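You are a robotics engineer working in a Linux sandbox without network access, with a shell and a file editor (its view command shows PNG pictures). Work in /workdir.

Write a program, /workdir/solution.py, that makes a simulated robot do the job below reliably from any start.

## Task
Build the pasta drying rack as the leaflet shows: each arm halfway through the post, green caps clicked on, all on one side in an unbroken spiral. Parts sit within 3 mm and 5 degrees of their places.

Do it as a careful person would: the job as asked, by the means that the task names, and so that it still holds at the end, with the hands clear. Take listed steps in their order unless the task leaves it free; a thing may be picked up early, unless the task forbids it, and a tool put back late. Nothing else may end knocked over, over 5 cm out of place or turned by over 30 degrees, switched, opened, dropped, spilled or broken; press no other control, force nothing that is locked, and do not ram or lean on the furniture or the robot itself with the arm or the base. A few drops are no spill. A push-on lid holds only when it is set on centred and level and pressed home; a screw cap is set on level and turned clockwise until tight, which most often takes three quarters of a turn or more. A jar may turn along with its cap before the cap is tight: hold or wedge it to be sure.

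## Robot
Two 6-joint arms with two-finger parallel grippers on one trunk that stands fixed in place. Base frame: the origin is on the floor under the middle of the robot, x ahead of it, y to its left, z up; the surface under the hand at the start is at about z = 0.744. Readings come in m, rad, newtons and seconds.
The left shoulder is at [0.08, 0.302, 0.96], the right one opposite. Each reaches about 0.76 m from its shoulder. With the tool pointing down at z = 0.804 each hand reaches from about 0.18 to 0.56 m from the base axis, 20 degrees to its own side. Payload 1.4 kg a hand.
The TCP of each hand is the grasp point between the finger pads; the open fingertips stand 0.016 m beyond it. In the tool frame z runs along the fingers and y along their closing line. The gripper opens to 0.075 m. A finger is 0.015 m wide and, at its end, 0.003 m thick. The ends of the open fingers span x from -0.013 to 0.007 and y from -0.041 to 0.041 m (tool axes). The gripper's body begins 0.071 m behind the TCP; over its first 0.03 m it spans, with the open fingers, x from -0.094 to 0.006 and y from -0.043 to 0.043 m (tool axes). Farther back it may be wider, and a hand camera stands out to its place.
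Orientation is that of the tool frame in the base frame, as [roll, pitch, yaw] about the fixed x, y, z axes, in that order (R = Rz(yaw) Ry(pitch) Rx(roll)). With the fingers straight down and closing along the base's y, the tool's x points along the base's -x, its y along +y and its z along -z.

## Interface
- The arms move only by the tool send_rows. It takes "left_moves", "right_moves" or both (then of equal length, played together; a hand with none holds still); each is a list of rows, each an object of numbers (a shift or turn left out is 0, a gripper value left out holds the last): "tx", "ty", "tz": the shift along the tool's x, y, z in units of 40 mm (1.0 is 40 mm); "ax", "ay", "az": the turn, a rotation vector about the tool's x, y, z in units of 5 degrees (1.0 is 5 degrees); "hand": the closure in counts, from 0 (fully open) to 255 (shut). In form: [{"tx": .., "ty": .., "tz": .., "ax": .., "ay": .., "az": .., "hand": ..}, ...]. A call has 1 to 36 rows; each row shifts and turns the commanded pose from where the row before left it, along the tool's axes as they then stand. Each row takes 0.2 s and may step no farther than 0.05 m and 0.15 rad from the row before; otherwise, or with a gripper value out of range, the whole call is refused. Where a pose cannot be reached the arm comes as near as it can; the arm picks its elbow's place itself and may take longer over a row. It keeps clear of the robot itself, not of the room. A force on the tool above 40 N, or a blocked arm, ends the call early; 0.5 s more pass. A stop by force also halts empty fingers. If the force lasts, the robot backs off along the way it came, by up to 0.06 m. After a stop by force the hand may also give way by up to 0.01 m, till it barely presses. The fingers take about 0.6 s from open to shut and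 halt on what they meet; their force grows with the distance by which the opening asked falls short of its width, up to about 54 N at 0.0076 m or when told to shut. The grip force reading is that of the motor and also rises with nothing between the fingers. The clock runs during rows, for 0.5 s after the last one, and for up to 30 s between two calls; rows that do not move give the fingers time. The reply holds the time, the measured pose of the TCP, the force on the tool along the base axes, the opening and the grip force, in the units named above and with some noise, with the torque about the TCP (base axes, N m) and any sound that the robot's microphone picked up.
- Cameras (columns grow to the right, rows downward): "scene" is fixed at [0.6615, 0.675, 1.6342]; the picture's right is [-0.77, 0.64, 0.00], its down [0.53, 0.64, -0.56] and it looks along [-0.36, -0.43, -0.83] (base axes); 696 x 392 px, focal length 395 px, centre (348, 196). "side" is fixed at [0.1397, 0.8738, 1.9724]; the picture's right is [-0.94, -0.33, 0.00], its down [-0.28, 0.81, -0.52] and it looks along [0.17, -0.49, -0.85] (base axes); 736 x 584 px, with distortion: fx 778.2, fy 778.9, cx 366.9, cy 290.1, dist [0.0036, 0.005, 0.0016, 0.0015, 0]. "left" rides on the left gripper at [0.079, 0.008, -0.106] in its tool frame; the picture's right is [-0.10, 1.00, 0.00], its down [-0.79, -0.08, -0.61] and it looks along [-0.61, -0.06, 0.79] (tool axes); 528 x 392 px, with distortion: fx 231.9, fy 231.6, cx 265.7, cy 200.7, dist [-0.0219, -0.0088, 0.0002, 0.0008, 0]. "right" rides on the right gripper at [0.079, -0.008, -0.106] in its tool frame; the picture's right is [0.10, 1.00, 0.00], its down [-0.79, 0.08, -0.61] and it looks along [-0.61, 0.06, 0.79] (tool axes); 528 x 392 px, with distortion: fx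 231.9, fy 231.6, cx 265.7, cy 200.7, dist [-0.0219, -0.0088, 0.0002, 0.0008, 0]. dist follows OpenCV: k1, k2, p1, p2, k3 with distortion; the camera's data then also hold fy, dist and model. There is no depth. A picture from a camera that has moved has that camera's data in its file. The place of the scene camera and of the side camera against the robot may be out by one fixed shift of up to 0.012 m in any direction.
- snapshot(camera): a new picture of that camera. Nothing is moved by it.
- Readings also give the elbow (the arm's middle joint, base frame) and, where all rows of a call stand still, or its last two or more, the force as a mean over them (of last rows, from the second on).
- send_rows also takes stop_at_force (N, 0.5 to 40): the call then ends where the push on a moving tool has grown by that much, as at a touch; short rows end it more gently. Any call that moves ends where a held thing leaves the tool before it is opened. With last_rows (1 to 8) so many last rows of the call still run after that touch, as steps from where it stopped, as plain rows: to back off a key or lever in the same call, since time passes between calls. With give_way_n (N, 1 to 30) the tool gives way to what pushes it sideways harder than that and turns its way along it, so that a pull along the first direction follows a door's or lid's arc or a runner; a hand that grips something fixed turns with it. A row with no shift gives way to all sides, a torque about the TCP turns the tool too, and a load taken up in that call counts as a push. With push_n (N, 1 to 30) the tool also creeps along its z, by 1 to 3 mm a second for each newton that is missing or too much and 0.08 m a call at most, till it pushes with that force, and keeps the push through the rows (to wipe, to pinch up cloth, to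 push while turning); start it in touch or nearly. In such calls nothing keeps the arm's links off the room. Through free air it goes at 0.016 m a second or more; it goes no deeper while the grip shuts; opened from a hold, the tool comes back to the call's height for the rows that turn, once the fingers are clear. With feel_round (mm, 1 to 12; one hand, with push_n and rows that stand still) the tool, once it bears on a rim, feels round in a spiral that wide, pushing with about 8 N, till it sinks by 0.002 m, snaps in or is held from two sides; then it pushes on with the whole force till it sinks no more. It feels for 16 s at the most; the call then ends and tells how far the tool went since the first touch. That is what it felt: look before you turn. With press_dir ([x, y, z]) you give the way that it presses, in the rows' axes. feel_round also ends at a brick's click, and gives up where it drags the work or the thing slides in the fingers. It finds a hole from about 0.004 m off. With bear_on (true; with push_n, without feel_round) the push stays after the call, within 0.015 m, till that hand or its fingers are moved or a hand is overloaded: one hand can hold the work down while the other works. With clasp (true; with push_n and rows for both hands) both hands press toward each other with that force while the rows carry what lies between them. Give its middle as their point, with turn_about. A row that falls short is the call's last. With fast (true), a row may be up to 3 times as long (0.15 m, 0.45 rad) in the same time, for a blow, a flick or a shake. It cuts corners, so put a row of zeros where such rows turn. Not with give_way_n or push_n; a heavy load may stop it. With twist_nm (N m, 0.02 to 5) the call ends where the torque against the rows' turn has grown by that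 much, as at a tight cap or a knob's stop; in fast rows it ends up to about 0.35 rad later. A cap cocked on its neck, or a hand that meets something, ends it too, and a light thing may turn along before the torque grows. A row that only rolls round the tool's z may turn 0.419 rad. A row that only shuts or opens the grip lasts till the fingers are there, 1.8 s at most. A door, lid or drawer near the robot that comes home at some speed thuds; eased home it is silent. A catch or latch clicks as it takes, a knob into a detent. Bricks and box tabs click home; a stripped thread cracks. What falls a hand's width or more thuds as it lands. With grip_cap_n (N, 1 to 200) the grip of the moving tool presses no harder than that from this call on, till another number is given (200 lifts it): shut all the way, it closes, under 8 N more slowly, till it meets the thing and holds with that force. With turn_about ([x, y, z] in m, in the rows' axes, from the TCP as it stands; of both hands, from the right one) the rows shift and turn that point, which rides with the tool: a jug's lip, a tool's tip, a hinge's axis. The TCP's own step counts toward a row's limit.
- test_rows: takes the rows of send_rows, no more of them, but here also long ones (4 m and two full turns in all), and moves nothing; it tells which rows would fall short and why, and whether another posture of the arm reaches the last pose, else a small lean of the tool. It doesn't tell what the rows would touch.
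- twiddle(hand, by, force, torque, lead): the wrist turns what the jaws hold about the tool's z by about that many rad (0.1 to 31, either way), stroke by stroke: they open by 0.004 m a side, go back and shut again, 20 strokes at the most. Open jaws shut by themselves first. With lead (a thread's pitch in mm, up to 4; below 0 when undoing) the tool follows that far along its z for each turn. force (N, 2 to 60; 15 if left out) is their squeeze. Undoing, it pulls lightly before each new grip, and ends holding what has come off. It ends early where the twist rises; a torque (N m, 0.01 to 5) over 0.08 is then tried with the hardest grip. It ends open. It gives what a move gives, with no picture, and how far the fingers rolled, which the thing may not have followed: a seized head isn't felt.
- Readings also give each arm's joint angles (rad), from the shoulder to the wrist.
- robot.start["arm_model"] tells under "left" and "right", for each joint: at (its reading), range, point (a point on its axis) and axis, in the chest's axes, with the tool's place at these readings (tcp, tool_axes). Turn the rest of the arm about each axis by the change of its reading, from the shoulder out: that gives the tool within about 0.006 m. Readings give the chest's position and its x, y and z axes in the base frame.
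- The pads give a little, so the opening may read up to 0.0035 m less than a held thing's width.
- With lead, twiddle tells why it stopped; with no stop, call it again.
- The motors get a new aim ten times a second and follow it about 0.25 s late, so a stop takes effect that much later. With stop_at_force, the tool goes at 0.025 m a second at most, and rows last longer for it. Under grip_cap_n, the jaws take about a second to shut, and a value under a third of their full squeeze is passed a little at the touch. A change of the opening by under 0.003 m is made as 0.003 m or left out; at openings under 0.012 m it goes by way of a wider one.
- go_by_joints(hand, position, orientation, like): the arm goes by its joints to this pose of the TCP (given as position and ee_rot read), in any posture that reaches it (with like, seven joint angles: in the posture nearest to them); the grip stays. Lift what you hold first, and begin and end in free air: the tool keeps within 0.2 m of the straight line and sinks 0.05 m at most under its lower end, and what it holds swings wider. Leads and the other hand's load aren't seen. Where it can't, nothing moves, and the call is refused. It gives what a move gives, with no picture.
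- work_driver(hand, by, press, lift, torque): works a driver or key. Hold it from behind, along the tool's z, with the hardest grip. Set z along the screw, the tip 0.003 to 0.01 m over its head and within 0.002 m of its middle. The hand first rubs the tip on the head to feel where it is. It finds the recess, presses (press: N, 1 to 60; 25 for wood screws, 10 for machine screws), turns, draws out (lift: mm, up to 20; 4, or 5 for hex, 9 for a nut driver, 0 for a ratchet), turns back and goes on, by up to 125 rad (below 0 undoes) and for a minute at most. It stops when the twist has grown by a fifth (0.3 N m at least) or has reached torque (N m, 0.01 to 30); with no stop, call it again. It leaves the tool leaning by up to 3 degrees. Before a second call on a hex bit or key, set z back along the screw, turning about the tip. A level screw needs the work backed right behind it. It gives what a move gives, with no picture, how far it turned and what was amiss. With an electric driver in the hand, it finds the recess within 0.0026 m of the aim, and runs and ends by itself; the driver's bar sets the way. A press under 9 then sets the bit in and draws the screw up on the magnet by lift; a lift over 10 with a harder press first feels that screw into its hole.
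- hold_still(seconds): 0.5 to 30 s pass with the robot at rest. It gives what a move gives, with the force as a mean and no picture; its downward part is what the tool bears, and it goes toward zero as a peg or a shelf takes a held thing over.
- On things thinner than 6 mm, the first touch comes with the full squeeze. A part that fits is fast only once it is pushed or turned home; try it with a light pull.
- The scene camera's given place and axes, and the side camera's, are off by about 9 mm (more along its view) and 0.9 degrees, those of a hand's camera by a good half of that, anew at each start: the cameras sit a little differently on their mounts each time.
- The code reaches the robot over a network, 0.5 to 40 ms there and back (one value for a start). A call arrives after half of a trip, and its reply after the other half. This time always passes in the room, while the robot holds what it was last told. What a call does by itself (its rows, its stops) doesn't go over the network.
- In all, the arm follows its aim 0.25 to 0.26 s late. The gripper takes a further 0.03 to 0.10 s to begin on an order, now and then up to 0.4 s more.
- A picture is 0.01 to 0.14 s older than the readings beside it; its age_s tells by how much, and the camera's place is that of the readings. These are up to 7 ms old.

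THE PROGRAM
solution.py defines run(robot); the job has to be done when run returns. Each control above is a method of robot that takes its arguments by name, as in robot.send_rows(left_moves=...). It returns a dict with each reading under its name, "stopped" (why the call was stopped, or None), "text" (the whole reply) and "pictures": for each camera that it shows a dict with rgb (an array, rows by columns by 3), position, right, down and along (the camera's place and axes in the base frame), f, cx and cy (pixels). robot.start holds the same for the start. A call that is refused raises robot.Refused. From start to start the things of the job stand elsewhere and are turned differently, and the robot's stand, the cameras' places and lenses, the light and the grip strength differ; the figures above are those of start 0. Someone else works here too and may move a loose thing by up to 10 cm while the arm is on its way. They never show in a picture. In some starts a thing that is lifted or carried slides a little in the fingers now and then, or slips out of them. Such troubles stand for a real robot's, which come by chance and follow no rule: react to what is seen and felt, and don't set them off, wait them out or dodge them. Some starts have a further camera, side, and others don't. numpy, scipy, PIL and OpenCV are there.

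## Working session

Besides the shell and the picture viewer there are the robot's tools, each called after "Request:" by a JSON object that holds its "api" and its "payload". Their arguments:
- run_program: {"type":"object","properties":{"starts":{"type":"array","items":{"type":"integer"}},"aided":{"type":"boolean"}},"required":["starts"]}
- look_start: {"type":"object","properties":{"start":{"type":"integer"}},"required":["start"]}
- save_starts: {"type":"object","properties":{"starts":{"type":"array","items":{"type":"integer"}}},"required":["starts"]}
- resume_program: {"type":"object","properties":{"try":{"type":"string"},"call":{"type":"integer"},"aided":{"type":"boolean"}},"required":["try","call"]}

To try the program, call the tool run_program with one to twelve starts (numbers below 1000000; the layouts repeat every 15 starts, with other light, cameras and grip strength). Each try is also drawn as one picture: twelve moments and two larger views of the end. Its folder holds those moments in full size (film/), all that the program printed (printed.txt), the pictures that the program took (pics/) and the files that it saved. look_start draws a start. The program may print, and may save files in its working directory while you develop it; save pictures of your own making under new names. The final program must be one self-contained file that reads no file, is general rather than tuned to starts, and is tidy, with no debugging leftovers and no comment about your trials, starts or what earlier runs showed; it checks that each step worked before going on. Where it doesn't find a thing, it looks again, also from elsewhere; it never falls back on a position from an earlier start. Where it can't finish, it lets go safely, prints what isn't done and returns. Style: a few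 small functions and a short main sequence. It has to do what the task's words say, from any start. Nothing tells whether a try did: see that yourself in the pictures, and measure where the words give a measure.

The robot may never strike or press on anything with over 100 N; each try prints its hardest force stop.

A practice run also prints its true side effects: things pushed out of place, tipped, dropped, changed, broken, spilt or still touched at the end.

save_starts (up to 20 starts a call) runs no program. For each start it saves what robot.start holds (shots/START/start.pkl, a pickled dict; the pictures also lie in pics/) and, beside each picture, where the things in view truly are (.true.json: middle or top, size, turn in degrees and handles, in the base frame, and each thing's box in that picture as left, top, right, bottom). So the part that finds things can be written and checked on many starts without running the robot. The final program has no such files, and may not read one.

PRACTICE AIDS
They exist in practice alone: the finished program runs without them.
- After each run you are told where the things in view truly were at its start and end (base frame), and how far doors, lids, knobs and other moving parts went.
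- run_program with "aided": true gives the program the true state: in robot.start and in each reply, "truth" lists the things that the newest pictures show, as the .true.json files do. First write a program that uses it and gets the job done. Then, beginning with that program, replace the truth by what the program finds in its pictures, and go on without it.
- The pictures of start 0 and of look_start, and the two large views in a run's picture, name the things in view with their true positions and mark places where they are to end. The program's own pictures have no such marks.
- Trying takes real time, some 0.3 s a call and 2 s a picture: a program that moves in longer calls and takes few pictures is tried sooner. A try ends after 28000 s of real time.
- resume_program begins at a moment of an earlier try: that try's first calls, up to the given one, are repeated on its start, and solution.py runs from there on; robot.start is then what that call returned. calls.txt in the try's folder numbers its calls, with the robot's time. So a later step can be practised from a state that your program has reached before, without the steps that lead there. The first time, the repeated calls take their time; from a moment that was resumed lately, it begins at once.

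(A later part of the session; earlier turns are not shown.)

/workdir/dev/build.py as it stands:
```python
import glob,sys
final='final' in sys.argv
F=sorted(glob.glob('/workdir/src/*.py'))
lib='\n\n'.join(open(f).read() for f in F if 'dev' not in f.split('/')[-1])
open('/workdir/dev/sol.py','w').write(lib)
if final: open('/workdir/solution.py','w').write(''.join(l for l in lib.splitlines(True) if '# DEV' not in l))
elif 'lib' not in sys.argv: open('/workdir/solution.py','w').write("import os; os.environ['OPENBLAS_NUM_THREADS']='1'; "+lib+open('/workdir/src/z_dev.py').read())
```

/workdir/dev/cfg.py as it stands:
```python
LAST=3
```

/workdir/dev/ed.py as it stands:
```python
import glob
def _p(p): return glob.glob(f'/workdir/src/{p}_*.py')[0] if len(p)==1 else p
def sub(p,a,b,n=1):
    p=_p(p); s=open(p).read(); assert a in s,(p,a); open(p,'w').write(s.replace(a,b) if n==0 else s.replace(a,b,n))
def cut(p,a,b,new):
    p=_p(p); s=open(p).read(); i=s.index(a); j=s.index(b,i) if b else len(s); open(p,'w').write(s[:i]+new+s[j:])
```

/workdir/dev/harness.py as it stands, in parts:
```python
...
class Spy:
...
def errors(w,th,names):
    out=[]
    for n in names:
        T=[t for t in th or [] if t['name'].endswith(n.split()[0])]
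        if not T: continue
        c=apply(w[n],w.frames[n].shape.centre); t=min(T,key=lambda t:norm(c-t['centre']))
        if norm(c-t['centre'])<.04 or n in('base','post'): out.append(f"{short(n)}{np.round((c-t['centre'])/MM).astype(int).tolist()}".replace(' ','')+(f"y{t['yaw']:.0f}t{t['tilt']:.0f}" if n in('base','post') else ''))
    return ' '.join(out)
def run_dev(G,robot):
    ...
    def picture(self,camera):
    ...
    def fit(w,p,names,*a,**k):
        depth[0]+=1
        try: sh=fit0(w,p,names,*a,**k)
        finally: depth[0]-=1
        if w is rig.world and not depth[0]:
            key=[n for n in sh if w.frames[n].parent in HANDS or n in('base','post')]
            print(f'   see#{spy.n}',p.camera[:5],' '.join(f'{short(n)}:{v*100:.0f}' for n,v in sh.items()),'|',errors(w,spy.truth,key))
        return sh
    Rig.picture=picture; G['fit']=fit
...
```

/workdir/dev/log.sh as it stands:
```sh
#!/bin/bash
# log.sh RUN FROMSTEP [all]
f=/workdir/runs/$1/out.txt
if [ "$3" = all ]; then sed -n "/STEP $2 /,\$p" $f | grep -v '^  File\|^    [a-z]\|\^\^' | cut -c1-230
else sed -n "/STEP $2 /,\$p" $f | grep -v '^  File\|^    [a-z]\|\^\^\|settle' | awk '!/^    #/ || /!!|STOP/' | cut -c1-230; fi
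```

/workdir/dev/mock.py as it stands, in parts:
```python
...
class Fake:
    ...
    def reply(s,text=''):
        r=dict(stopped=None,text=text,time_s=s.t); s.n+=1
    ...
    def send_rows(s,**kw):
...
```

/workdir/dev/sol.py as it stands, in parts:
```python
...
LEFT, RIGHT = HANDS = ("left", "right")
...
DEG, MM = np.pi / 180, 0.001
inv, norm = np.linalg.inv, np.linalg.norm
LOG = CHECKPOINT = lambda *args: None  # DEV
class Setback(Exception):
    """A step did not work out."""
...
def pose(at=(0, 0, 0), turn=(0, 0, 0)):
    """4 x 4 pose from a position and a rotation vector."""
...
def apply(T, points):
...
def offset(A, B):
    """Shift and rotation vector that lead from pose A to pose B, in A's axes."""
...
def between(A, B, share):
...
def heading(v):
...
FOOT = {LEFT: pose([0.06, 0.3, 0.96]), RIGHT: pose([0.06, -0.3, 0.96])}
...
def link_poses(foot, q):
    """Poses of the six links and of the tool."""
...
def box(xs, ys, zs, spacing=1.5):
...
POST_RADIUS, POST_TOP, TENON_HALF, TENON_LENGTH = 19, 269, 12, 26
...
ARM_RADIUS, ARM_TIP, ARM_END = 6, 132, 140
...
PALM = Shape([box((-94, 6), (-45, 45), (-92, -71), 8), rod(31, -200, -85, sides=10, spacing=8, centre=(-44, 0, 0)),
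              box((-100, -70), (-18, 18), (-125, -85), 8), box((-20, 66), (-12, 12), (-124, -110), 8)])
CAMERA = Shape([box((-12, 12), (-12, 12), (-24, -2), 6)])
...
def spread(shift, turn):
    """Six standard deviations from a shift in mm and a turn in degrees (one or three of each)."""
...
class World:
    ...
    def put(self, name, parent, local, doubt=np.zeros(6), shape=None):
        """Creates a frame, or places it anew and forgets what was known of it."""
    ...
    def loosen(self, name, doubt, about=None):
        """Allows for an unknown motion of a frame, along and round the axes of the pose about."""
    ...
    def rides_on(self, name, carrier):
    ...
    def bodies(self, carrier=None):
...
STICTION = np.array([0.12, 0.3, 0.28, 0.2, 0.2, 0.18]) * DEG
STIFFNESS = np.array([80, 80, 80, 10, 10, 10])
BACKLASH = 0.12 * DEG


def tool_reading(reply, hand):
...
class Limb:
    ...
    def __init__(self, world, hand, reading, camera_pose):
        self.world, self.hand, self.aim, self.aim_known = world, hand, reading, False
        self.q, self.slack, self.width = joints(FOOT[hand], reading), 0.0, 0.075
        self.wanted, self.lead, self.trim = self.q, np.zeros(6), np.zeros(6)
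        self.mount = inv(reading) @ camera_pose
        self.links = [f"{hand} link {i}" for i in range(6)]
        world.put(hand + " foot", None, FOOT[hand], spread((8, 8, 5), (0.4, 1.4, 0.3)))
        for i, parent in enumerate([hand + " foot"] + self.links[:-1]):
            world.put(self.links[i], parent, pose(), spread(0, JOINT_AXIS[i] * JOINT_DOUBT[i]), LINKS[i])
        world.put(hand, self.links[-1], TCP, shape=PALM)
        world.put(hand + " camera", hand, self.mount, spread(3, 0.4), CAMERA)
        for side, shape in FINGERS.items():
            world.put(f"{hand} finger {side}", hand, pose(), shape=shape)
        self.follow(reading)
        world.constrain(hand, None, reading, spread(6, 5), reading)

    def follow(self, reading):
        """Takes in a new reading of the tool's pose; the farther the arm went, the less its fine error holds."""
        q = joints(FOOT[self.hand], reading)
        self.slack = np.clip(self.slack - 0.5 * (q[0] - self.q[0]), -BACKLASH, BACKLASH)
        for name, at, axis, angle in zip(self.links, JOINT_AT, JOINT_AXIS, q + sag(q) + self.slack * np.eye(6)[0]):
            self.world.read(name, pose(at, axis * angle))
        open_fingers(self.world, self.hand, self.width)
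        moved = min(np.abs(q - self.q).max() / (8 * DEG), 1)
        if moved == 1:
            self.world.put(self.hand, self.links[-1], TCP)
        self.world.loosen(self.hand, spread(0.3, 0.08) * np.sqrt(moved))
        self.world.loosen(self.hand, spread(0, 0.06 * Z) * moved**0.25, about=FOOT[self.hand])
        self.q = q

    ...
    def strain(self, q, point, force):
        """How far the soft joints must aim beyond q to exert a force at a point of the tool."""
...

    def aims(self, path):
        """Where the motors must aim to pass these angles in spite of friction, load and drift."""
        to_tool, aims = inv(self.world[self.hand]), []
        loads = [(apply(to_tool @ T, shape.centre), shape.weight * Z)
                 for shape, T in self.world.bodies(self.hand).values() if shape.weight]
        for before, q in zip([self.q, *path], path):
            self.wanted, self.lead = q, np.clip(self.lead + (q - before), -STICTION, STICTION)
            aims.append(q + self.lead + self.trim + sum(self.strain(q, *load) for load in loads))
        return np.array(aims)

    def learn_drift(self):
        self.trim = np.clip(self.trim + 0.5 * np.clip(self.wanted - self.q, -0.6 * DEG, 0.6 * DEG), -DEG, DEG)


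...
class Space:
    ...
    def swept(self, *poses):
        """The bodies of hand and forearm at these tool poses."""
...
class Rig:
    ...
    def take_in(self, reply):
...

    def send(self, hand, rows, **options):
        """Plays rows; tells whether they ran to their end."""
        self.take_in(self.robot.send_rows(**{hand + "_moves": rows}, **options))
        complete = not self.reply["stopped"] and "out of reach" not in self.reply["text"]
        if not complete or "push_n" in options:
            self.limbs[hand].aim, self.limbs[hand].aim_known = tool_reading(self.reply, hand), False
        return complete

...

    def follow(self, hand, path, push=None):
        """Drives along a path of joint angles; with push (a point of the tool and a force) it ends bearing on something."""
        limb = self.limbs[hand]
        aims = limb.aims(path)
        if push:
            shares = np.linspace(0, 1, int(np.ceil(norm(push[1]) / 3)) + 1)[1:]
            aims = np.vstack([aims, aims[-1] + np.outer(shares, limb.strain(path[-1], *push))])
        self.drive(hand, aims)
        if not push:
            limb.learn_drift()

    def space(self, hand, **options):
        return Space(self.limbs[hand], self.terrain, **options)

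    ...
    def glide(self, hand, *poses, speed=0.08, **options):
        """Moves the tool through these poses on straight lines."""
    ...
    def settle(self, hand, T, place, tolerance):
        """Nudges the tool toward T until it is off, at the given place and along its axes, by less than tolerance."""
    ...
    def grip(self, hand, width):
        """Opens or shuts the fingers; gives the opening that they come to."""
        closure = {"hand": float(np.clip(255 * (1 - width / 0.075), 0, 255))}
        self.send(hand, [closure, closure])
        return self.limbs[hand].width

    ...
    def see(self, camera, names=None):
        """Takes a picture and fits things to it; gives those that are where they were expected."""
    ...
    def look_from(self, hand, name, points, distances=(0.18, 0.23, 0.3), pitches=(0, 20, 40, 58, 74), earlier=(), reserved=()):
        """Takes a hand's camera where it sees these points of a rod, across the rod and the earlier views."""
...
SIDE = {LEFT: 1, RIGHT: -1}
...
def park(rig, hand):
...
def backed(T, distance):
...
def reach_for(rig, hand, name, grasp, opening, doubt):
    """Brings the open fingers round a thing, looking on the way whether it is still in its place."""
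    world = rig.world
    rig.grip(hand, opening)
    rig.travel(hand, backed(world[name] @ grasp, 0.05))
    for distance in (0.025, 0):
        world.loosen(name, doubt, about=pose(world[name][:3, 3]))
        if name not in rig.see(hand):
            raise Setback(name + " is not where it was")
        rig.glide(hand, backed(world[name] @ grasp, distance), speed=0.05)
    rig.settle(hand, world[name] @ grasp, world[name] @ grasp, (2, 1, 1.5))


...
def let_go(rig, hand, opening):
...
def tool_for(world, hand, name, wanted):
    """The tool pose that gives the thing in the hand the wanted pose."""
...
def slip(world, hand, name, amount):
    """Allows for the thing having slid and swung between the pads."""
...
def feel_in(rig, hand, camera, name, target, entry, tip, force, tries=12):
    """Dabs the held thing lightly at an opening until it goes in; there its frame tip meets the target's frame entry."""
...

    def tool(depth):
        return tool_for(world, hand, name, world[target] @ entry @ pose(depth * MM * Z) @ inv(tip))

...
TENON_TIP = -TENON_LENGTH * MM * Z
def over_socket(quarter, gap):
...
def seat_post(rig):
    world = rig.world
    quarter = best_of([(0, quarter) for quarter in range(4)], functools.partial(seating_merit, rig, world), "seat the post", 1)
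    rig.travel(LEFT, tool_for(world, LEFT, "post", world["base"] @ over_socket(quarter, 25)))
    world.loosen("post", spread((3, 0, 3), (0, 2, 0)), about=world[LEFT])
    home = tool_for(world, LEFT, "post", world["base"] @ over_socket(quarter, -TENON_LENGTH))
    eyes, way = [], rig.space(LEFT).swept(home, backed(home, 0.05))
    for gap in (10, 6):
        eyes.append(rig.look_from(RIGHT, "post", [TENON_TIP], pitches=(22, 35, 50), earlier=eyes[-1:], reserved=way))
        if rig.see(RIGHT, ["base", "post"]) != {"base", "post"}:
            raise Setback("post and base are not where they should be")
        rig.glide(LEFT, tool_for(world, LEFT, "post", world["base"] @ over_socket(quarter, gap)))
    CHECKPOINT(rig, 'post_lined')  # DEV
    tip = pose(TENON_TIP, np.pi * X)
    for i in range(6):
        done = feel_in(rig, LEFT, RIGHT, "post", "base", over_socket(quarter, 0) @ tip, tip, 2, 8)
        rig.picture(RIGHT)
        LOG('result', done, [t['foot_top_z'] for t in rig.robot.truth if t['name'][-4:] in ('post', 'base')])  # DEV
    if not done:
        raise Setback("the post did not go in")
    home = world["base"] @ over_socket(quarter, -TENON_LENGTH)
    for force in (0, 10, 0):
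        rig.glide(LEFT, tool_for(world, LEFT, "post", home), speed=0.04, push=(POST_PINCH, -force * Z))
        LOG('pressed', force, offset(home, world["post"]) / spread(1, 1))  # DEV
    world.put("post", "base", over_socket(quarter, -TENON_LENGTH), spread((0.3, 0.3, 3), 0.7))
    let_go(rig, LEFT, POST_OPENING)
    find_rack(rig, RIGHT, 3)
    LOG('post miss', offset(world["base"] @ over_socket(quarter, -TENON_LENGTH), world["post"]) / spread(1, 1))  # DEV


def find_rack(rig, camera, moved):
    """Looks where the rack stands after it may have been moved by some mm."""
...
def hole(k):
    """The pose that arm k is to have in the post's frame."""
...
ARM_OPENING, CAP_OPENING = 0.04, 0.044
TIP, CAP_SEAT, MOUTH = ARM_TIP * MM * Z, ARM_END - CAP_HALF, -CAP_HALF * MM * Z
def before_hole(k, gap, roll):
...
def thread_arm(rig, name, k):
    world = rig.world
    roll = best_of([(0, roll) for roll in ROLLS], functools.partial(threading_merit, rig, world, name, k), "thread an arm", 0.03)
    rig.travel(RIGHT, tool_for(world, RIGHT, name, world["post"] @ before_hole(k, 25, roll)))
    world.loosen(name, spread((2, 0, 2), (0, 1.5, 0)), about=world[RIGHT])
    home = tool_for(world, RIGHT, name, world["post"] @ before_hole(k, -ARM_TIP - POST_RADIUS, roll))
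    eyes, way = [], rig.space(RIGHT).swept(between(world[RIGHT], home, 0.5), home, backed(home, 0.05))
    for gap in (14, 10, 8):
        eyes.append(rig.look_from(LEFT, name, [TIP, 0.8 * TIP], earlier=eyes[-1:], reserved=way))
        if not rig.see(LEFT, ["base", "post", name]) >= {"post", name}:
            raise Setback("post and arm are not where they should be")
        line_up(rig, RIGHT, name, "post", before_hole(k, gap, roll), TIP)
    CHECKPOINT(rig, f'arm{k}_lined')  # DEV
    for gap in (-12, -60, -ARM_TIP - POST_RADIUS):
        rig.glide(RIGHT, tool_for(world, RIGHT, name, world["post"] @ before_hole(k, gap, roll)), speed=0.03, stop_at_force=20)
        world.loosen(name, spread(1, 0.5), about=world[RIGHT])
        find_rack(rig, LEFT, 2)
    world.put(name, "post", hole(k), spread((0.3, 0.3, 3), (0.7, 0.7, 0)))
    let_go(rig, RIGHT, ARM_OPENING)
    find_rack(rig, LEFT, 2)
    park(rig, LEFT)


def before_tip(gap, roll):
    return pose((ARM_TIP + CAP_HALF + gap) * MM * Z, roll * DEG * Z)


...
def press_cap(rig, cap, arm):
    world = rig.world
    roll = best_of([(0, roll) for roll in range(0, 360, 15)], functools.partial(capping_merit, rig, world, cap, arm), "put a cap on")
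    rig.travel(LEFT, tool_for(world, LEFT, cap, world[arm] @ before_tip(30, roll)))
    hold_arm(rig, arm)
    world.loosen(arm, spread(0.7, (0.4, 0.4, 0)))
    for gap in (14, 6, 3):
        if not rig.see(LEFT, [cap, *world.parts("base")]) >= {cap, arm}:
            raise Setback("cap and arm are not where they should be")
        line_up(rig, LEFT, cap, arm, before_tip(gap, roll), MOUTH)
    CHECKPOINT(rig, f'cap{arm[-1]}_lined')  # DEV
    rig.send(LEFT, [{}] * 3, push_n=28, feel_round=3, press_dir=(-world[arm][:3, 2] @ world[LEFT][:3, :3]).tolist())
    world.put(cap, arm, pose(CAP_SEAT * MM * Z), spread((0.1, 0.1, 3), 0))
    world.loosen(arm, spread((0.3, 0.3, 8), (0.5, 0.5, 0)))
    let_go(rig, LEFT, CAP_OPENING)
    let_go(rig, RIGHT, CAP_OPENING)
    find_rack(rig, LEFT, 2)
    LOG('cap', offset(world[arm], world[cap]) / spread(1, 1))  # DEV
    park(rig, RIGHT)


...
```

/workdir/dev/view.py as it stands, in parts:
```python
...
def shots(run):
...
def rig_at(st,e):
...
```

```bash
cd /workdir; for s in 1 3 7; do dev/log.sh 015_start$s 2 | grep -v see; dev/log.sh 015_start$s 2 | grep see | tail -2; done
```

```text
STEP 2 seat_post [] call 29 t 37 real 48
  best seat the post (40, 0)
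   dab [ 0.8 -0.1 -2.9] [-0.1  1.5 -0.5 -0.3  0.1  0.1]
   dab [-0.4 -0.6 -3.6] [-1.3  0.4  2.  -0.  -0.1  0.3]
   dab [-0.8  0.  -3.7] [-0.8 -0.5  1.3 -0.   0.  -0.2]
   dab [-0.1  0.7 -4.3] [-0.7 -1.5  6.6  0.5 -0.3 -0.1]
result True [[0.74, 0.776], [0.769, 1.065]]
   dab [ 0.1  0.8 -3.1] [-0.4 -1.2  1.3  0.1 -0.1 -0.3]
   dab [-0.1  0.2 -2.8] [-1.5 -2.6  6.7  0.5 -0.2 -0.3]
result True [[0.74, 0.776], [0.769, 1.064]]
   dab [-0.3 -0.3 -3.2] [-1.  -0.7  3.9  0.2 -0.3  0. ]
   dab [ 0.7  0.2 -4. ] [-1.2 -1.1  4.6  0.2 -0.4 -0.1]
result True [[0.74, 0.776], [0.771, 1.067]]
   dab [-0.6 -0.4 -2.7] [-0.7 -0.3  2.   0.  -0.3 -0.2]
   dab [-1.  -0.2 -2.7] [-1.8 -0.1  2.   0.  -0.3  0.1]
   dab [ 0.3 -0.4 -3.6] [-1.  -0.2  4.1  0.1 -0.3  0. ]
result True [[0.74, 0.776], [0.772, 1.067]]
   dab [-0.2 -0.2 -2.4] [-1.1 -0.7  1.6  0.1 -0.3  0.1]
   dab [ 0.2 -0.5 -3. ] [-0.9 -0.9  4.2  0.4 -0.2  0.2]
result True [[0.74, 0.776], [0.771, 1.066]]
   dab [-0.3  0.1 -3.5] [-1.2 -0.8  6.2  0.2 -0.4  0.1]
result True [[0.74, 0.776], [0.77, 1.065]]
pressed 0 [-0.7  0.2  1.   0.2  0.2 -0. ]
pressed 10 [-3.3  2.5 -4.6  0.7  0.8 -0. ]
pressed 0 [-1.   0.6  0.4 -0.2 -0.2  0. ]
post miss [-0.   0.1  1.3  0.2 -0.1  0.1]
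   see#108 right b:78 p:76 c0:75 c1:62 c2:90 c3:75 c4:60 | b[-1,-4,-1]y-155t0 p[-1,-6,1]y-156t1
   see#118 right b:89 p:65 c0:75 c1:75 c2:90 c3:75 c4:60 | b[1,-3,-1]y-155t0 p[1,-3,2]y-155t0
STEP 2 seat_post [] call 30 t 39 real 50
  best seat the post (40, 0)
   dab [ 0.1  0.8 -2.7] [-0.8 -1.4  7.1  0.6 -0.4 -0.3]
result True [[0.737, 0.773], [0.765, 1.06]]
   dab [ 0.5  0.7 -3.9] [-0.7 -1.9  0.9  0.3  0.  -0. ]
   dab [ 0.3 -0.4 -2.8] [-0.9 -2.2  5.8  0.3 -0.   0.2]
result True [[0.737, 0.773], [0.767, 1.063]]
   dab [ 0.1 -0.3 -4. ] [-0.8 -2.2  9.4  0.8 -0.4 -0.1]
result True [[0.737, 0.773], [0.763, 1.059]]
   dab [-0.1 -0.1 -3.2] [-1.1 -3.2  7.5  0.6 -0.1 -0.1]
result True [[0.737, 0.773], [0.765, 1.061]]
   dab [-0.7 -0.2 -2.9] [-0.1  1.5  1.4 -0.1  0.1 -0. ]
   dab [-0.4 -0.1 -2.4] [-0.5 -2.4  8.9  0.8 -0.3 -0.1]
result True [[0.737, 0.773], [0.764, 1.059]]
   dab [ 0.   0.5 -3.9] [-0.5 -3.2  9.2  0.9 -0.3  0. ]
result True [[0.737, 0.773], [0.764, 1.059]]
pressed 0 [-0.3  1.1  0.1  0.2  0.2  0.1]
pressed 10 [-3.   1.9 -3.4  0.7  0.6  0.3]
pressed 0 [-0.1  0.1  0.1  0.1  0.   0.1]
post miss [ 0.  -0.2  0.2  0.2  0.2 -0. ]
   see#84 right b:97 p:94 c0:100 c1:79 c2:33 c3:100 c4:83 c5:75 | b[1,-2,-1]y-67t0 p[1,-2,0]y-157t1
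   see#94 right b:98 p:97 c0:100 c1:79 c2:33 c3:100 c4:83 c5:75 | b[1,-2,-1]y-67t0 p[1,-1,0]y-157t0
STEP 2 seat_post [] call 29 t 37 real 48
  best seat the post (18, 0)
   dab [ 0.1  0.2 -3.1] [-0.6  0.4  1.5 -0.1 -0.2 -0.1]
   dab [-0.6 -0.6 -3. ] [ 0.2 -0.3  0.4  0.1  0.1 -0. ]
   dab [-0.4  0.3 -4.5] [ 1.2  0.   2.5  0.2  0.2 -0.1]
   dab [ 0.  -0.2 -2.6] [ 1.3 -0.4  2.5  0.3 -0.  -0.3]
   dab [-0.   0.  -2.9] [ 0.7 -1.1  1.4  0.3  0.1 -0.2]
   dab [-0.2  0.  -4. ] [ 1.1 -1.3  0.8  0.3  0.1 -0.1]
   dab [-0.5 -0.1 -4.2] [ 1.2 -0.1  0.1  0.2  0.2 -0.2]
   dab [-0.4  0.5 -4.7] [-0.6 -0.5  2.6  0.2  0.2  0.2]
result False [[0.745, 0.781], [0.78, 1.075]]
   dab [ 0.4 -0.1 -3.6] [ 0.1 -1.1  0.8  0.1 -0.  -0.1]
   dab [ 0.3 -0.5 -2.7] [ 0.4 -1.   1.8  0.2  0.1 -0.1]
   dab [ 0.9  0.3 -3.9] [ 0.3 -0.8  1.9  0.1  0.2  0.2]
   dab [-0.3 -0.4 -3.5] [ 0.2 -0.6  2.   0.2  0.1  0. ]
   dab [ 0.4  0.2 -4.3] [ 0.2 -0.5  2.1  0.2 -0.1 -0. ]
   dab [-0.5 -0.  -2.2] [-0.1 -1.2  2.   0.3  0.1 -0. ]
   dab [ 0.4 -0.1 -3.2] [ 1.  -1.4  0.9  0.3  0.3 -0. ]
   dab [ 0.5 -0.3 -3.7] [ 1.4 -1.8  1.   0.4  0.2 -0.4]
result False [[0.745, 0.781], [0.781, 1.077]]
   dab [ 0.4  0.6 -3.4] [-0.7 -0.1  3.7  0.2  0.   0. ]
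   dab [ 1.  -1.  -2.4] [ 0.9 -0.8  0.7  0.   0.3 -0.1]
   dab [ 0.  -0.2 -4.1] [-0.2 -0.5  2.6  0.2  0.1  0.3]
   dab [-0.5  0.1 -4.6] [ 0.3 -1.1  2.4  0.3  0.   0. ]
   dab [ 0.3  0.2 -2.2] [ 0.9 -0.4  0.5  0.2  0.2  0.1]
   dab [ 0.  -0.4 -4.5] [-0.3 -0.6  1.2  0.3  0.1  0.1]
   dab [-0.6  0.  -4.5] [-2.2 -1.   1.1  0.2 -0.2  0.2]
   dab [ 0.2 -0.1 -4.4] [ 0.9 -0.6  0.7  0.1  0.1 -0.3]
result False [[0.745, 0.781], [0.781, 1.077]]
   dab [ 0.1  0.1 -4.1] [ 0.8 -0.6  0.9  0.2  0.3 -0.1]
   dab [-0.5  0.1 -2.1] [-0.7  0.6  2.1 -0.1 -0.1  0. ]
   dab [ 0.5 -0.7 -3.1] [ 0.6 -0.7  0.3  0.1  0.2 -0.2]
   dab [ 0.4  0.2 -2.9] [-1.4 -0.9  1.9  0.3 -0.   0.2]
   dab [ 0.2 -0.4 -3.9] [ 0.5  0.5 -0.6 -0.2  0.1 -0.2]
   dab [ 0.2 -0.1 -4.9] [ 0.1  0.2  0.1 -0.1  0.3  0. ]
   dab [-0.4 -0.6 -2.5] [ 1.2 -0.9  0.5  0.3  0.2 -0.2]
   dab [-0.5 -0.1 -3.6] [-1.4 -1.4  1.9  0.3  0.2  0.5]
result False [[0.745, 0.781], [0.78, 1.075]]
   dab [-0.1 -0.3 -1.9] [ 0.6 -0.9  0.4  0.3  0.2 -0.1]
   dab [-0.  -0.2 -3.6] [ 1.  -0.4  0.   0.2  0.1 -0. ]
   dab [-0.2  0.1 -4.8] [ 1.4 -1.5  0.3  0.3  0.3 -0.2]
   dab [ 0.2 -0.4 -3.4] [ 1.1  0.2  0.5  0.1  0.1 -0.2]
   dab [ 0.1  0.  -4.1] [ 0.2 -0.7  0.3  0.2  0.1 -0.1]
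   dab [-0.2  0.2 -3.6] [ 0.4 -0.5 -0.6  0.2  0.  -0.2]
   dab [ 0.   0.3 -3.9] [ 0.7 -0.9 -0.3  0.2  0.1 -0.1]
   dab [-0.   0.4 -4.6] [-1.4 -0.7  2.   0.1  0.1  0.4]
result False [[0.745, 0.781], [0.78, 1.075]]
   dab [-0.1 -0.6 -1.3] [-0.5 -0.8  1.1  0.2 -0.2 -0.3]
   dab [ 0.1  0.1 -4.5] [-0.8 -0.3  2.1  0.1 -0.1  0.1]
   dab [ 0.1 -0.5 -2. ] [ 0.8 -0.5  0.2  0.1 -0.1 -0.2]
   dab [ 0.6  0.4 -4.2] [-0.1  0.1  0.6  0.   0.  -0.1]
   dab [-0.1  0.1 -4.8] [-0.2  0.5  0.2 -0.2 -0.  -0.1]
   dab [ 1.  -0.6 -2.6] [-1.6  0.1  1.4  0.1 -0.4 -0. ]
   dab [-0.3  0.4 -3.7] [-1.3 -1.   0.9  0.1 -0.1  0.2]
   dab [-0.4 -0.2 -3.4] [-0.9 -0.7  2.1  0.2 -0.1  0.2]
result False [[0.745, 0.781], [0.78, 1.075]]
Traceback (most recent call last):
<run_path>.Setback: the post did not go in
   see#280 right b:93 p:64 c0:100 c2:100 c3:100 c4:100 c5:83 a0:100 | b[2,-3,-2]y82t0 p[2,-5,-1]y-101t0
   see#285 right b:91 p:65 c0:100 c2:100 c3:100 c4:100 a0:100 | b[2,-3,-2]y82t0 p[3,-5,-1]y-101t0
```

```bash
cd /workdir/dev; ./log.sh 015_start7 1 | grep see | head -6; python3 view.py 015_start7 "[32,35,285]" 3 2.4 fit "(130,20,400,392)"; python3 - <<'EOF'
from view import *
st,S=shots('015_start7')
for n in [24,26,32,35,38,285]:
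    rig,p=rig_at(st,S[n]); w=rig.world; print(n,heading(w['post'][:3,0])/DEG,w['post'][2,:2]/DEG,heading(w['base'][:3,0])/DEG,np.sqrt(w.covariance.diagonal()[w.frames['post'].slot])/spread(1,1))
EOF
```

```text
   see#24 left  b:97 p:99 c1:96 c3:94 c5:93 | b[4,-5,-3]y82t0 p[5,-2,-3]y-88t90
   see#26 left  b:98 p:94 c1:100 c3:89 c5:100 | b[4,-5,-3]y82t0 p[5,-2,-3]y-88t90
   see#32 right b:86 p:55 | b[1,-4,-1]y82t0 p[4,-2,-2]y-102t3
   see#35 right b:90 p:63 | b[1,-4,-2]y82t0 p[4,-3,-2]y-102t1
   see#38 right b:91 p:64 c0:88 c2:100 c3:88 c4:100 c5:83 a0:100 | b[1,-4,-1]y82t0 p[4,-3,-2]y-101t0
   see#42 right b:90 p:65 c0:100 c2:100 c3:83 c4:100 c5:83 a0:100 | b[2,-3,-1]y82t0 p[3,-3,0]y-101t1
   right b:85 p:54 c0:70 c2:100 c3:100 c4:91 c5:83
   right b:89 p:65 c0:100 c2:100 c3:100 c4:100 c5:83 a0:100
   right b:92 p:66 c0:100 c2:100 c3:100 c4:100 a0:100
24 91.95388003871963 [-0.  57.3] 81.51455341600526 [3.46 0.   3.4  0.   0.39 0.  ]
26 92.0923951394169 [-0.  57.3] 81.4989225634817 [3.46 0.   3.39 0.   0.39 0.  ]
32 81.35538305743931 [0.15 0.29] 81.48478873900638 [0.8  6.68 3.5  2.25 0.3  2.02]
35 81.7713675364477 [0.35 0.3 ] 81.46532805406191 [0.8  1.61 1.99 0.52 0.29 1.86]
38 81.46862755108305 [0.17 0.21] 81.46837899497035 [0.8  1.88 2.01 0.54 0.3  1.75]
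285 81.46170590762988 [-0.02  0.03] 81.63893979974495 [1.13 2.29 2.18 0.57 0.4  0.78]
```

View /workdir/tmp/a.png

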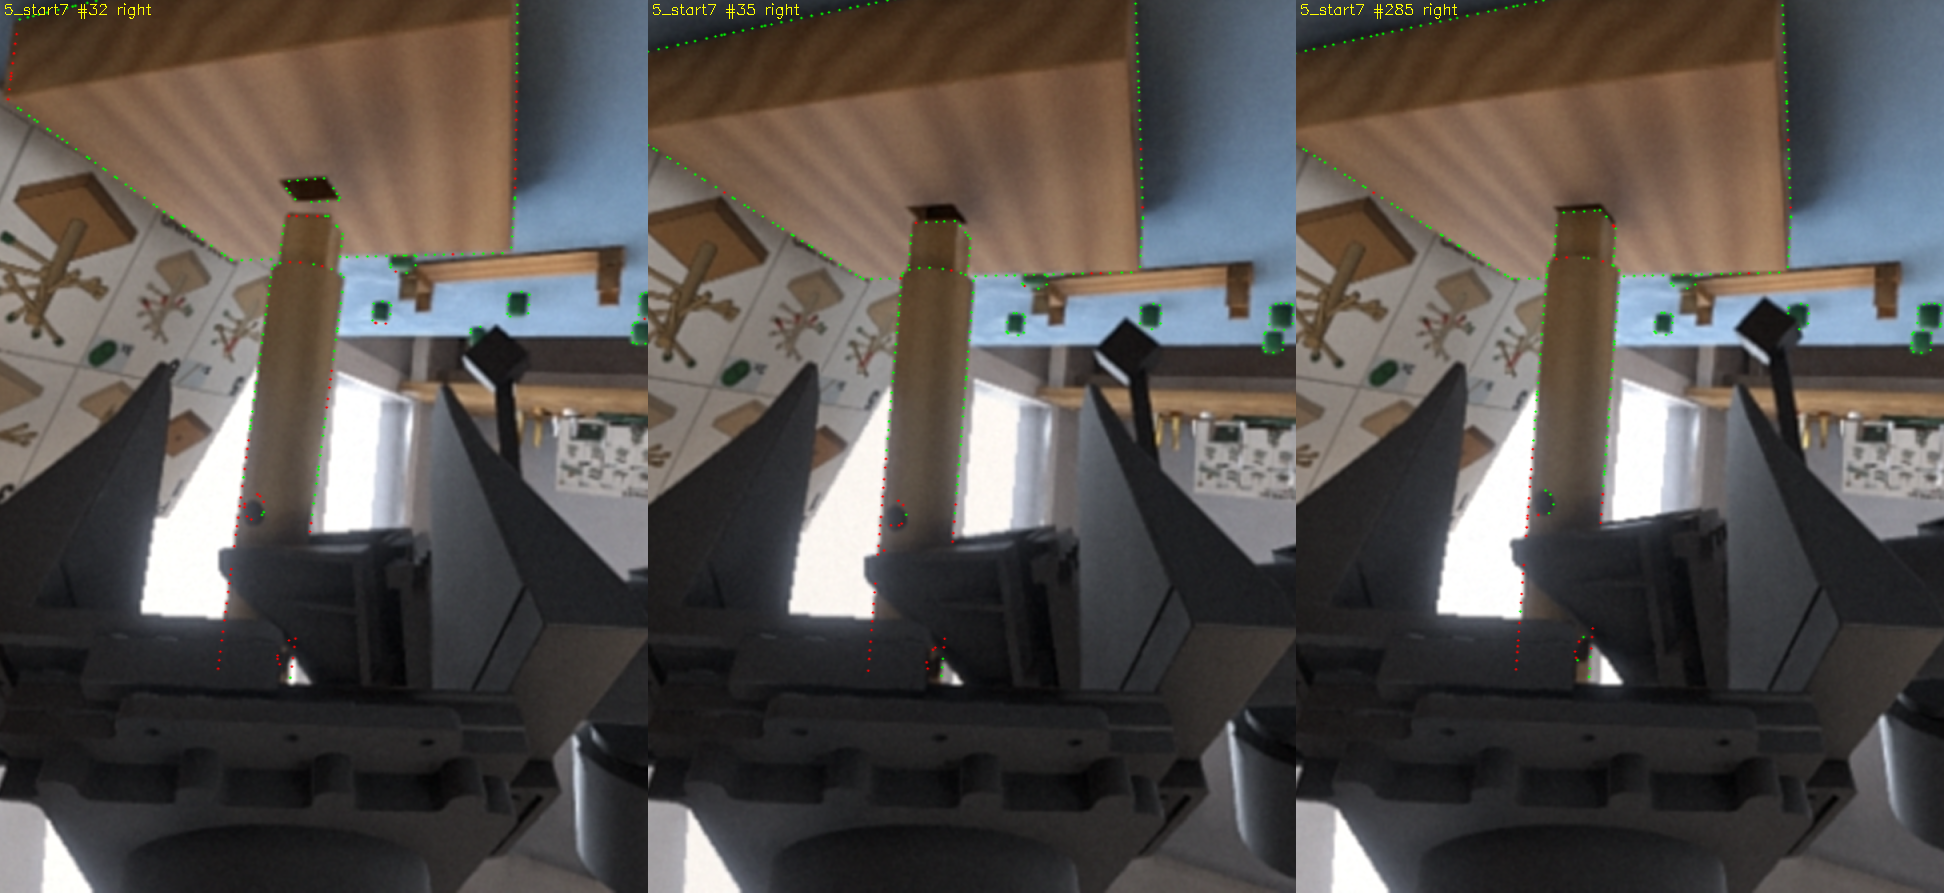

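```bash
cd /workdir/dev && python3 - <<'EOF'
from ed import *
sub('b',"box((-20, 66), (-12, 12), (-124, -110), 8)])","box((-20, 66), (-12, 12), (-124, -110), 8),\n              box((-20, 6), (-45, 45), (-71, -54), 8)])")
cut('g','    def follow(','    def space(','''    def follow(self, hand, path, push=None):
        """Drives along a path of joint angles; with push (a point of the tool and a force) it bears on something."""
        limb = self.limbs[hand]
        self.drive(hand, limb.aims(path, push))
        if not push:
            limb.learn_drift()

''')
cut('d','    def aims(','    def learn_drift','''    def aims(self, path, push=None):
        """Where the motors must aim to pass these angles in spite of friction, load and drift."""
        to_tool, aims = inv(self.world[self.hand]), []
        loads = [(apply(to_tool @ T, shape.centre), shape.weight * Z)
                 for shape, T in self.world.bodies(self.hand).values() if shape.weight]
        point, force = push or (self.push[0], np.zeros(3))
        ramp = int(norm(force - self.push[1]) / 3) + 1
        for i in range(max(len(path), ramp)):
            before, self.wanted = self.wanted if i else self.q, path[min(i, len(path) - 1)]
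            self.lead = np.clip(self.lead + self.wanted - before, -STICTION, STICTION)
            pushed = point, force + (self.push[1] - force) * max(0, 1 - (i + 1) / ramp)
            aims.append(self.wanted + self.lead + self.trim + sum(self.strain(self.wanted, *load) for load in [*loads, pushed]))
        self.push = point, force
        return np.array(aims)

''')
sub('d','''self.q, np.zeros(6), np.zeros(6)
''','''self.q, np.zeros(6), np.zeros(6)
        self.push = TOUCHING
''')
sub('d','BACKLASH = 0.12 * DEG','BACKLASH = 0.12 * DEG\nTOUCHING = np.zeros(3), np.zeros(3)')
cut('i','    def tool(depth)',None,'''    def tool(depth, twist=0):
        return tool_for(world, hand, name, world[target] @ entry @ pose(depth * MM * Z, twist * DEG * Z) @ inv(tip))

    for _ in range(tries):
        rig.glide(hand, tool(-5))
        slip(world, hand, name, 0.5)
        world.loosen("base", spread((0.3, 0.3, 0), 0.15 * Z))
        if not rig.see(camera) >= {name, target}:
            raise Setback(f"{name} and {target} are not where they should be")
        rig.settle(hand, tool(-3), world[target] @ entry, (0.8, 0.8, 2))
        before = offset(world[target] @ entry, world[name] @ tip)  # DEV
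        rig.glide(hand, tool(3), push=TOUCHING)
        touch = offset(world[target] @ entry, world[name] @ tip)  # DEV
        push = (inv(world[hand]) @ world[name] @ tip)[:3, 3], force * (world[target] @ entry)[:3, 2]
        rig.glide(hand, tool(3, 3), tool(3, -3), tool(3), push=push)
        reached = offset(world[target] @ entry, world[name] @ tip)
        LOG('   dab', before[:3] / MM, touch[:3] / MM, reached / spread(1, 1))  # DEV
        if reached[2] > 4.5 * MM:
            return True
    return False
''')
sub('i','''        world.loosen(name, doubt, about=pose(world[name][:3, 3]))
''','''        world.loosen(name, doubt, about=pose(world[name][:3, 3]))
        world.loosen(name, spread(0, 2 * Z * (world.frames[name].parent == "table")))
''')
cut('j','''    tip = pose(TENON_TIP, np.pi * X)''','''    home = world["base"] @ over''','''    tip = pose(TENON_TIP, np.pi * X)
    if not feel_in(rig, LEFT, RIGHT, "post", "base", over_socket(quarter, 0) @ tip, tip, 2.5):
        raise Setback("the post did not go in")
''')
sub('j','''    world.loosen("post", spread((3, 0, 3), (0, 2, 0)), about=world[LEFT])
''','''    slip(world, LEFT, "post", 3)
    rig.see(LEFT, ["post"])
''')
cut('j','''    world.loosen(name, spread((2, 0, 2)''','def before_tip','''    slip(world, RIGHT, name, 2)
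    rig.see(RIGHT)
    home = tool_for(world, RIGHT, name, world["post"] @ before_hole(k, -ARM_TIP - POST_RADIUS, roll))
    eyes, way = [], rig.space(RIGHT).swept(between(world[RIGHT], home, 0.5), home, backed(home, 0.05))
    for gap in (12, 8):
        eyes.append(rig.look_from(LEFT, name, [TIP, 0.8 * TIP], earlier=eyes[-1:], reserved=way))
        if not rig.see(LEFT) >= {"post", name}:
            raise Setback("post and arm are not where they should be")
        rig.glide(RIGHT, tool_for(world, RIGHT, name, world["post"] @ before_hole(k, gap, roll)))
    CHECKPOINT(rig, f'arm{k}_lined')  # DEV
    if not feel_in(rig, RIGHT, LEFT, name, "post", before_hole(k, -0.5, roll) @ pose(TIP), pose(TIP), 2):
        raise Setback("the arm did not go in")
    for gap in (-15, -30, -45, -70, -100, -130, -ARM_TIP - POST_RADIUS):
        rig.glide(RIGHT, tool_for(world, RIGHT, name, world["post"] @ before_hole(k, gap, roll)), speed=0.04, push=TOUCHING)
        slip(world, RIGHT, name, 1)
        LOG('thread', gap, offset(world["post"] @ before_hole(k, gap, roll), world[name]) / spread(1, 1), rig.reply['right_ft_force'])  # DEV
        find_rack(rig, LEFT, 2)
    world.put(name, "post", hole(k), spread((0.3, 0.3, 3), (0.7, 0.7, 0)))
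    let_go(rig, RIGHT, ARM_OPENING)
    find_rack(rig, LEFT, 2)
    LOG('arm', offset(world["post"] @ hole(k), world[name]) / spread(1, 1))  # DEV
    park(rig, LEFT)


''')
cut('j','''    for gap in (14, 6, 3):''',None,'''    slip(world, LEFT, cap, 2)
    if not rig.see(LEFT) >= {cap, arm}:
        raise Setback("cap and arm are not where they should be")
    rig.glide(LEFT, tool_for(world, LEFT, cap, world[arm] @ before_tip(12, roll)))
    rig.see(LEFT)
    CHECKPOINT(rig, f'cap{arm[-1]}_lined')  # DEV
    if not feel_in(rig, LEFT, LEFT, cap, arm, before_tip(0, roll) @ pose(MOUTH), pose(MOUTH), 1):
        raise Setback("the cap did not go on")
    for force in (4, 8, 12, 16, 20, 25, 30):
        squeeze(rig, arm, force)
        LOG('squeeze', force, offset(world[arm], world[cap]) / spread(1, 1), rig.reply['left_ft_force'], rig.reply['right_ft_force'])  # DEV
        rig.picture(LEFT)
    squeeze(rig, arm, 0)
    world.put(cap, arm, pose(CAP_SEAT * MM * Z), spread((0.1, 0.1, 3), 0))
    world.loosen(arm, spread((0.3, 0.3, 8), (0.5, 0.5, 0)))
    let_go(rig, LEFT, CAP_OPENING)
    let_go(rig, RIGHT, CAP_OPENING)
    find_rack(rig, LEFT, 2)
    LOG('cap', offset(world[arm], world[cap]) / spread(1, 1))  # DEV
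    park(rig, RIGHT)


def squeeze(rig, arm, force):
    """Both hands push toward each other along an arm."""
    world = rig.world
    tip, along = apply(world[arm], TIP), world[arm][:3, 2]
    rig.drive({hand: limb.aims([limb.wanted] * 3, (apply(inv(world[hand]), tip), -SIDE[hand] * force * along))
               for hand, limb in rig.limbs.items()})
''')
cut('g','    def send(','    def follow(','''    def send(self, rows):
        """Plays the rows of one hand or both."""
        self.take_in(self.robot.send_rows(**{hand + "_moves": rows[hand] for hand in rows}))
        if self.reply["stopped"] or "out of reach" in self.reply["text"]:
            for hand in rows:
                self.limbs[hand].aim, self.limbs[hand].aim_known = tool_reading(self.reply, hand), False
                self.limbs[hand].push = TOUCHING
            raise Setback("an arm was stopped on its way")

    def drive(self, aims):
        """Sends the motors of one arm or both through these sets of angles."""
        rows = {}
        for hand, angles in aims.items():
            tools = [self.limbs[hand].aim] + [link_poses(FOOT[hand], q)[-1] for q in angles]
            rows[hand], self.limbs[hand].aim = sum(map(rows_between, tools, tools[1:]), []), tools[-1]
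        count = max(map(len, rows.values()))
        for first in range(0, count, 36):
            self.send({hand: (rows[hand] + [{}] * count)[first:min(first + 36, count)] for hand in rows})

''')
sub('g','self.drive(hand, limb.aims(path, push))','self.drive({hand: limb.aims(path, push)})')
sub('g','self.send(hand, [closure, closure])','self.send({hand: [closure, closure]})')
sub('/workdir/dev/harness.py',"if w.frames[n].parent in HANDS or n in('base','post')]","if w.frames[n].parent in HANDS or n in('base','post')]; sh0=sh; sh={n:v for n,v in sh.items() if n in key or v<.5 or w.rides_on(n,'base')}")
sub('/workdir/dev/harness.py',"errors(w,spy.truth,key))\n","errors(w,spy.truth,key)); sh=sh0\n")
EOF
echo "LAST=8" > cfg.py; python3 build.py
```

```text
(no output)
```

Request:
{"api": "run_program", "payload": {"starts": [1,3,7], "aided": true}}

```text
start 1: the program ran to its end; ended at 132 s after 102 calls; force stops 0; side effects: rack arm rest is still touched; picture: runs/016_start1/film.png
truly, at the start (base frame, m): drying rack base middle [0.481, -0.048, 0.758], turned -155.0 degrees; drying rack post middle [0.406, 0.14, 0.773], turned -87.0 degrees; drying rack arm middle [0.535, -0.258, 0.76], turned -105.0 degrees; drying rack arm middle [0.524, -0.302, 0.76], turned -105.0 degrees; drying rack arm middle [0.513, -0.345, 0.76], turned -105.0 degrees; drying rack arm middle [0.501, -0.389, 0.76], turned -105.0 degrees; drying rack arm middle [0.49, -0.432, 0.76], turned -105.0 degrees; drying rack arm middle [0.479, -0.475, 0.76], turned -105.0 degrees; arm end cap middle [0.403, 0.265, 0.751], turned -6.0 degrees; arm end cap middle [0.552, 0.29, 0.751], turned -41.0 degrees; arm end cap middle [0.624, 0.331, 0.751], turned -95.0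 degrees; arm end cap middle [0.278, 0.054, 0.751], turned -65.0 degrees; arm end cap middle [0.486, 0.299, 0.751], turned 74.0 degrees; arm end cap middle [0.593, 0.21, 0.751], turned -97.0 degrees; post rest middle [0.415, 0.14, 0.756], turned -87.0 degrees; dowel rest middle [0.511, -0.368, 0.75], turned -105.0 degrees
truly, at the end (base frame, m): drying rack base middle [0.481, -0.047, 0.758], turned -154.0 degrees; drying rack post middle [0.481, -0.047, 0.896], turned -154.0 degrees; drying rack arm middle [0.479, -0.049, 0.897], turned -49.0 degrees; drying rack arm middle [0.527, -0.305, 0.76], turned -105.0 degrees; drying rack arm middle [0.516, -0.348, 0.76], turned -104.0 degrees; drying rack arm middle [0.505, -0.392, 0.76], turned -105.0 degrees; drying rack arm middle [0.494, -0.435, 0.76], turned -104.0 degrees; drying rack arm middle [0.484, -0.479, 0.76], turned -104.0 degrees; arm end cap middle [0.403, 0.265, 0.751], turned -6.0 degrees; arm end cap middle [0.552, 0.29, 0.751], turned -41.0 degrees; arm end cap middle [0.624, 0.331, 0.751], turned -95.0 degrees; arm end cap middle [0.278, 0.054, 0.751], turned -65.0 degrees; arm end cap middle [0.486, 0.299, 0.751], turned 74.0 degrees; arm end cap middle [0.593, 0.21, 0.751], turned -97.0 degrees; dowel rest middle [0.515, -0.371, 0.75], turned -105.0 degrees; brass grinder nut middle [0.498, -0.64, 0.748], turned -85.0 degrees
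FAILED step 5 Setback('the right fingers did not get hold of arm 1')

start 3: the program ran to its end; ended at 86 s after 57 calls; force stops 0; side effects: none; picture: runs/016_start3/film.png
truly, at the start (base frame, m): drying rack base middle [0.483, 0.0, 0.755], turned -67.0 degrees; drying rack post middle [0.398, 0.228, 0.77], turned -104.0 degrees; drying rack arm middle [0.411, -0.216, 0.757], turned -94.0 degrees; drying rack arm middle [0.408, -0.26, 0.757], turned -94.0 degrees; drying rack arm middle [0.404, -0.304, 0.757], turned -94.0 degrees; drying rack arm middle [0.401, -0.35, 0.757], turned -94.0 degrees; drying rack arm middle [0.397, -0.394, 0.757], turned -94.0 degrees; drying rack arm middle [0.394, -0.439, 0.757], turned -94.0 degrees; arm end cap middle [0.496, 0.31, 0.748], turned -89.0 degrees; arm end cap middle [0.556, 0.324, 0.748], turned 138.0 degrees; arm end cap middle [0.304, 0.164, 0.748], turned 86.0 degrees; arm end cap middle [0.372, 0.407, 0.748], turned 28.0 degrees; arm end cap middle [0.443, 0.362, 0.748], turned -179.0 degrees; arm end cap middle [0.712, 0.296, 0.748], turned 152.0 degrees; dowel rest middle [0.406, -0.328, 0.747], turned -94.0 degrees; post rest middle [0.408, 0.225, 0.754], turned -104.0 degrees
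truly, at the end (base frame, m): drying rack base middle [0.476, 0.019, 0.755], turned -61.0 degrees; drying rack post middle [0.476, 0.019, 0.894], turned -151.0 degrees; drying rack arm middle [0.411, -0.216, 0.757], turned -94.0 degrees; drying rack arm middle [0.408, -0.26, 0.757], turned -94.0 degrees; drying rack arm middle [0.404, -0.304, 0.757], turned -94.0 degrees; drying rack arm middle [0.401, -0.35, 0.757], turned -94.0 degrees; drying rack arm middle [0.397, -0.394, 0.757], turned -94.0 degrees; drying rack arm middle [0.394, -0.439, 0.757], turned -94.0 degrees; arm end cap middle [0.496, 0.31, 0.748], turned -89.0 degrees; arm end cap middle [0.556, 0.324, 0.748], turned 138.0 degrees; arm end cap middle [0.304, 0.164, 0.748], turned 86.0 degrees; arm end cap middle [0.372, 0.407, 0.748], turned 28.0 degrees; arm end cap middle [0.443, 0.362, 0.748], turned -179.0 degrees; arm end cap middle [0.712, 0.296, 0.748], turned 152.0 degrees; post rest middle [0.408, 0.228, 0.754], turned -104.0 degrees; drying rack leaflet middle [0.756, 0.016, 0.87], turned -97.0 degrees
FAILED step 3 Setback('an arm was stopped on its way')

start 7: the program ran to its end; ended at 103 s after 75 calls; force stops 0; side effects: rack arm rest is still touched; picture: runs/016_start7/film.png
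truly, at the start (base frame, m): drying rack base middle [0.601, -0.087, 0.763], turned 82.0 degrees; drying rack post middle [0.531, 0.155, 0.778], turned -88.0 degrees; drying rack arm middle [0.532, -0.264, 0.765], turned -88.0 degrees; drying rack arm middle [0.534, -0.309, 0.765], turned -88.0 degrees; drying rack arm middle [0.536, -0.353, 0.765], turned -88.0 degrees; drying rack arm middle [0.537, -0.399, 0.765], turned -88.0 degrees; drying rack arm middle [0.539, -0.443, 0.765], turned -88.0 degrees; drying rack arm middle [0.541, -0.488, 0.765], turned -88.0 degrees; arm end cap middle [0.611, 0.084, 0.756], turned -45.0 degrees; arm end cap middle [0.696, 0.256, 0.756], turned -148.0 degrees; arm end cap middle [0.613, 0.389, 0.756], turned 151.0 degrees; arm end cap middle [0.544, 0.243, 0.756], turned -66.0 degrees; arm end cap middle [0.426, 0.378, 0.756], turned 28.0 degrees; arm end cap middle [0.425, 0.26, 0.756], turned 36.0 degrees; brass grinder nut middle [0.493, -0.631, 0.754], turned -92.0 degrees; white burr ring middle [0.409, -0.722, 0.754], turned -92.0 degrees
truly, at the end (base frame, m): drying rack base middle [0.479, -0.013, 0.763], turned 63.0 degrees; drying rack post middle [0.479, -0.013, 0.902], turned -118.0 degrees; drying rack arm middle [0.533, -0.265, 0.765], turned -88.0 degrees; drying rack arm middle [0.535, -0.31, 0.765], turned -88.0 degrees; drying rack arm middle [0.536, -0.354, 0.765], turned -88.0 degrees; drying rack arm middle [0.538, -0.399, 0.765], turned -88.0 degrees; drying rack arm middle [0.54, -0.443, 0.765], turned -88.0 degrees; drying rack arm middle [0.542, -0.488, 0.765], turned -88.0 degrees; arm end cap middle [0.608, 0.087, 0.756], turned -57.0 degrees; arm end cap middle [0.696, 0.256, 0.756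], turned -148.0 degrees; arm end cap middle [0.613, 0.389, 0.756], turned 151.0 degrees; arm end cap middle [0.544, 0.243, 0.756], turned -66.0 degrees; arm end cap middle [0.426, 0.378, 0.756], turned 28.0 degrees; arm end cap middle [0.425, 0.26, 0.756], turned 36.0 degrees; dowel rest middle [0.541, -0.376, 0.755], turned -88.0 degrees; post rest middle [0.541, 0.154, 0.762], turned -88.0 degrees
FAILED step 4 Setback('the right fingers did not get hold of arm 0')
```

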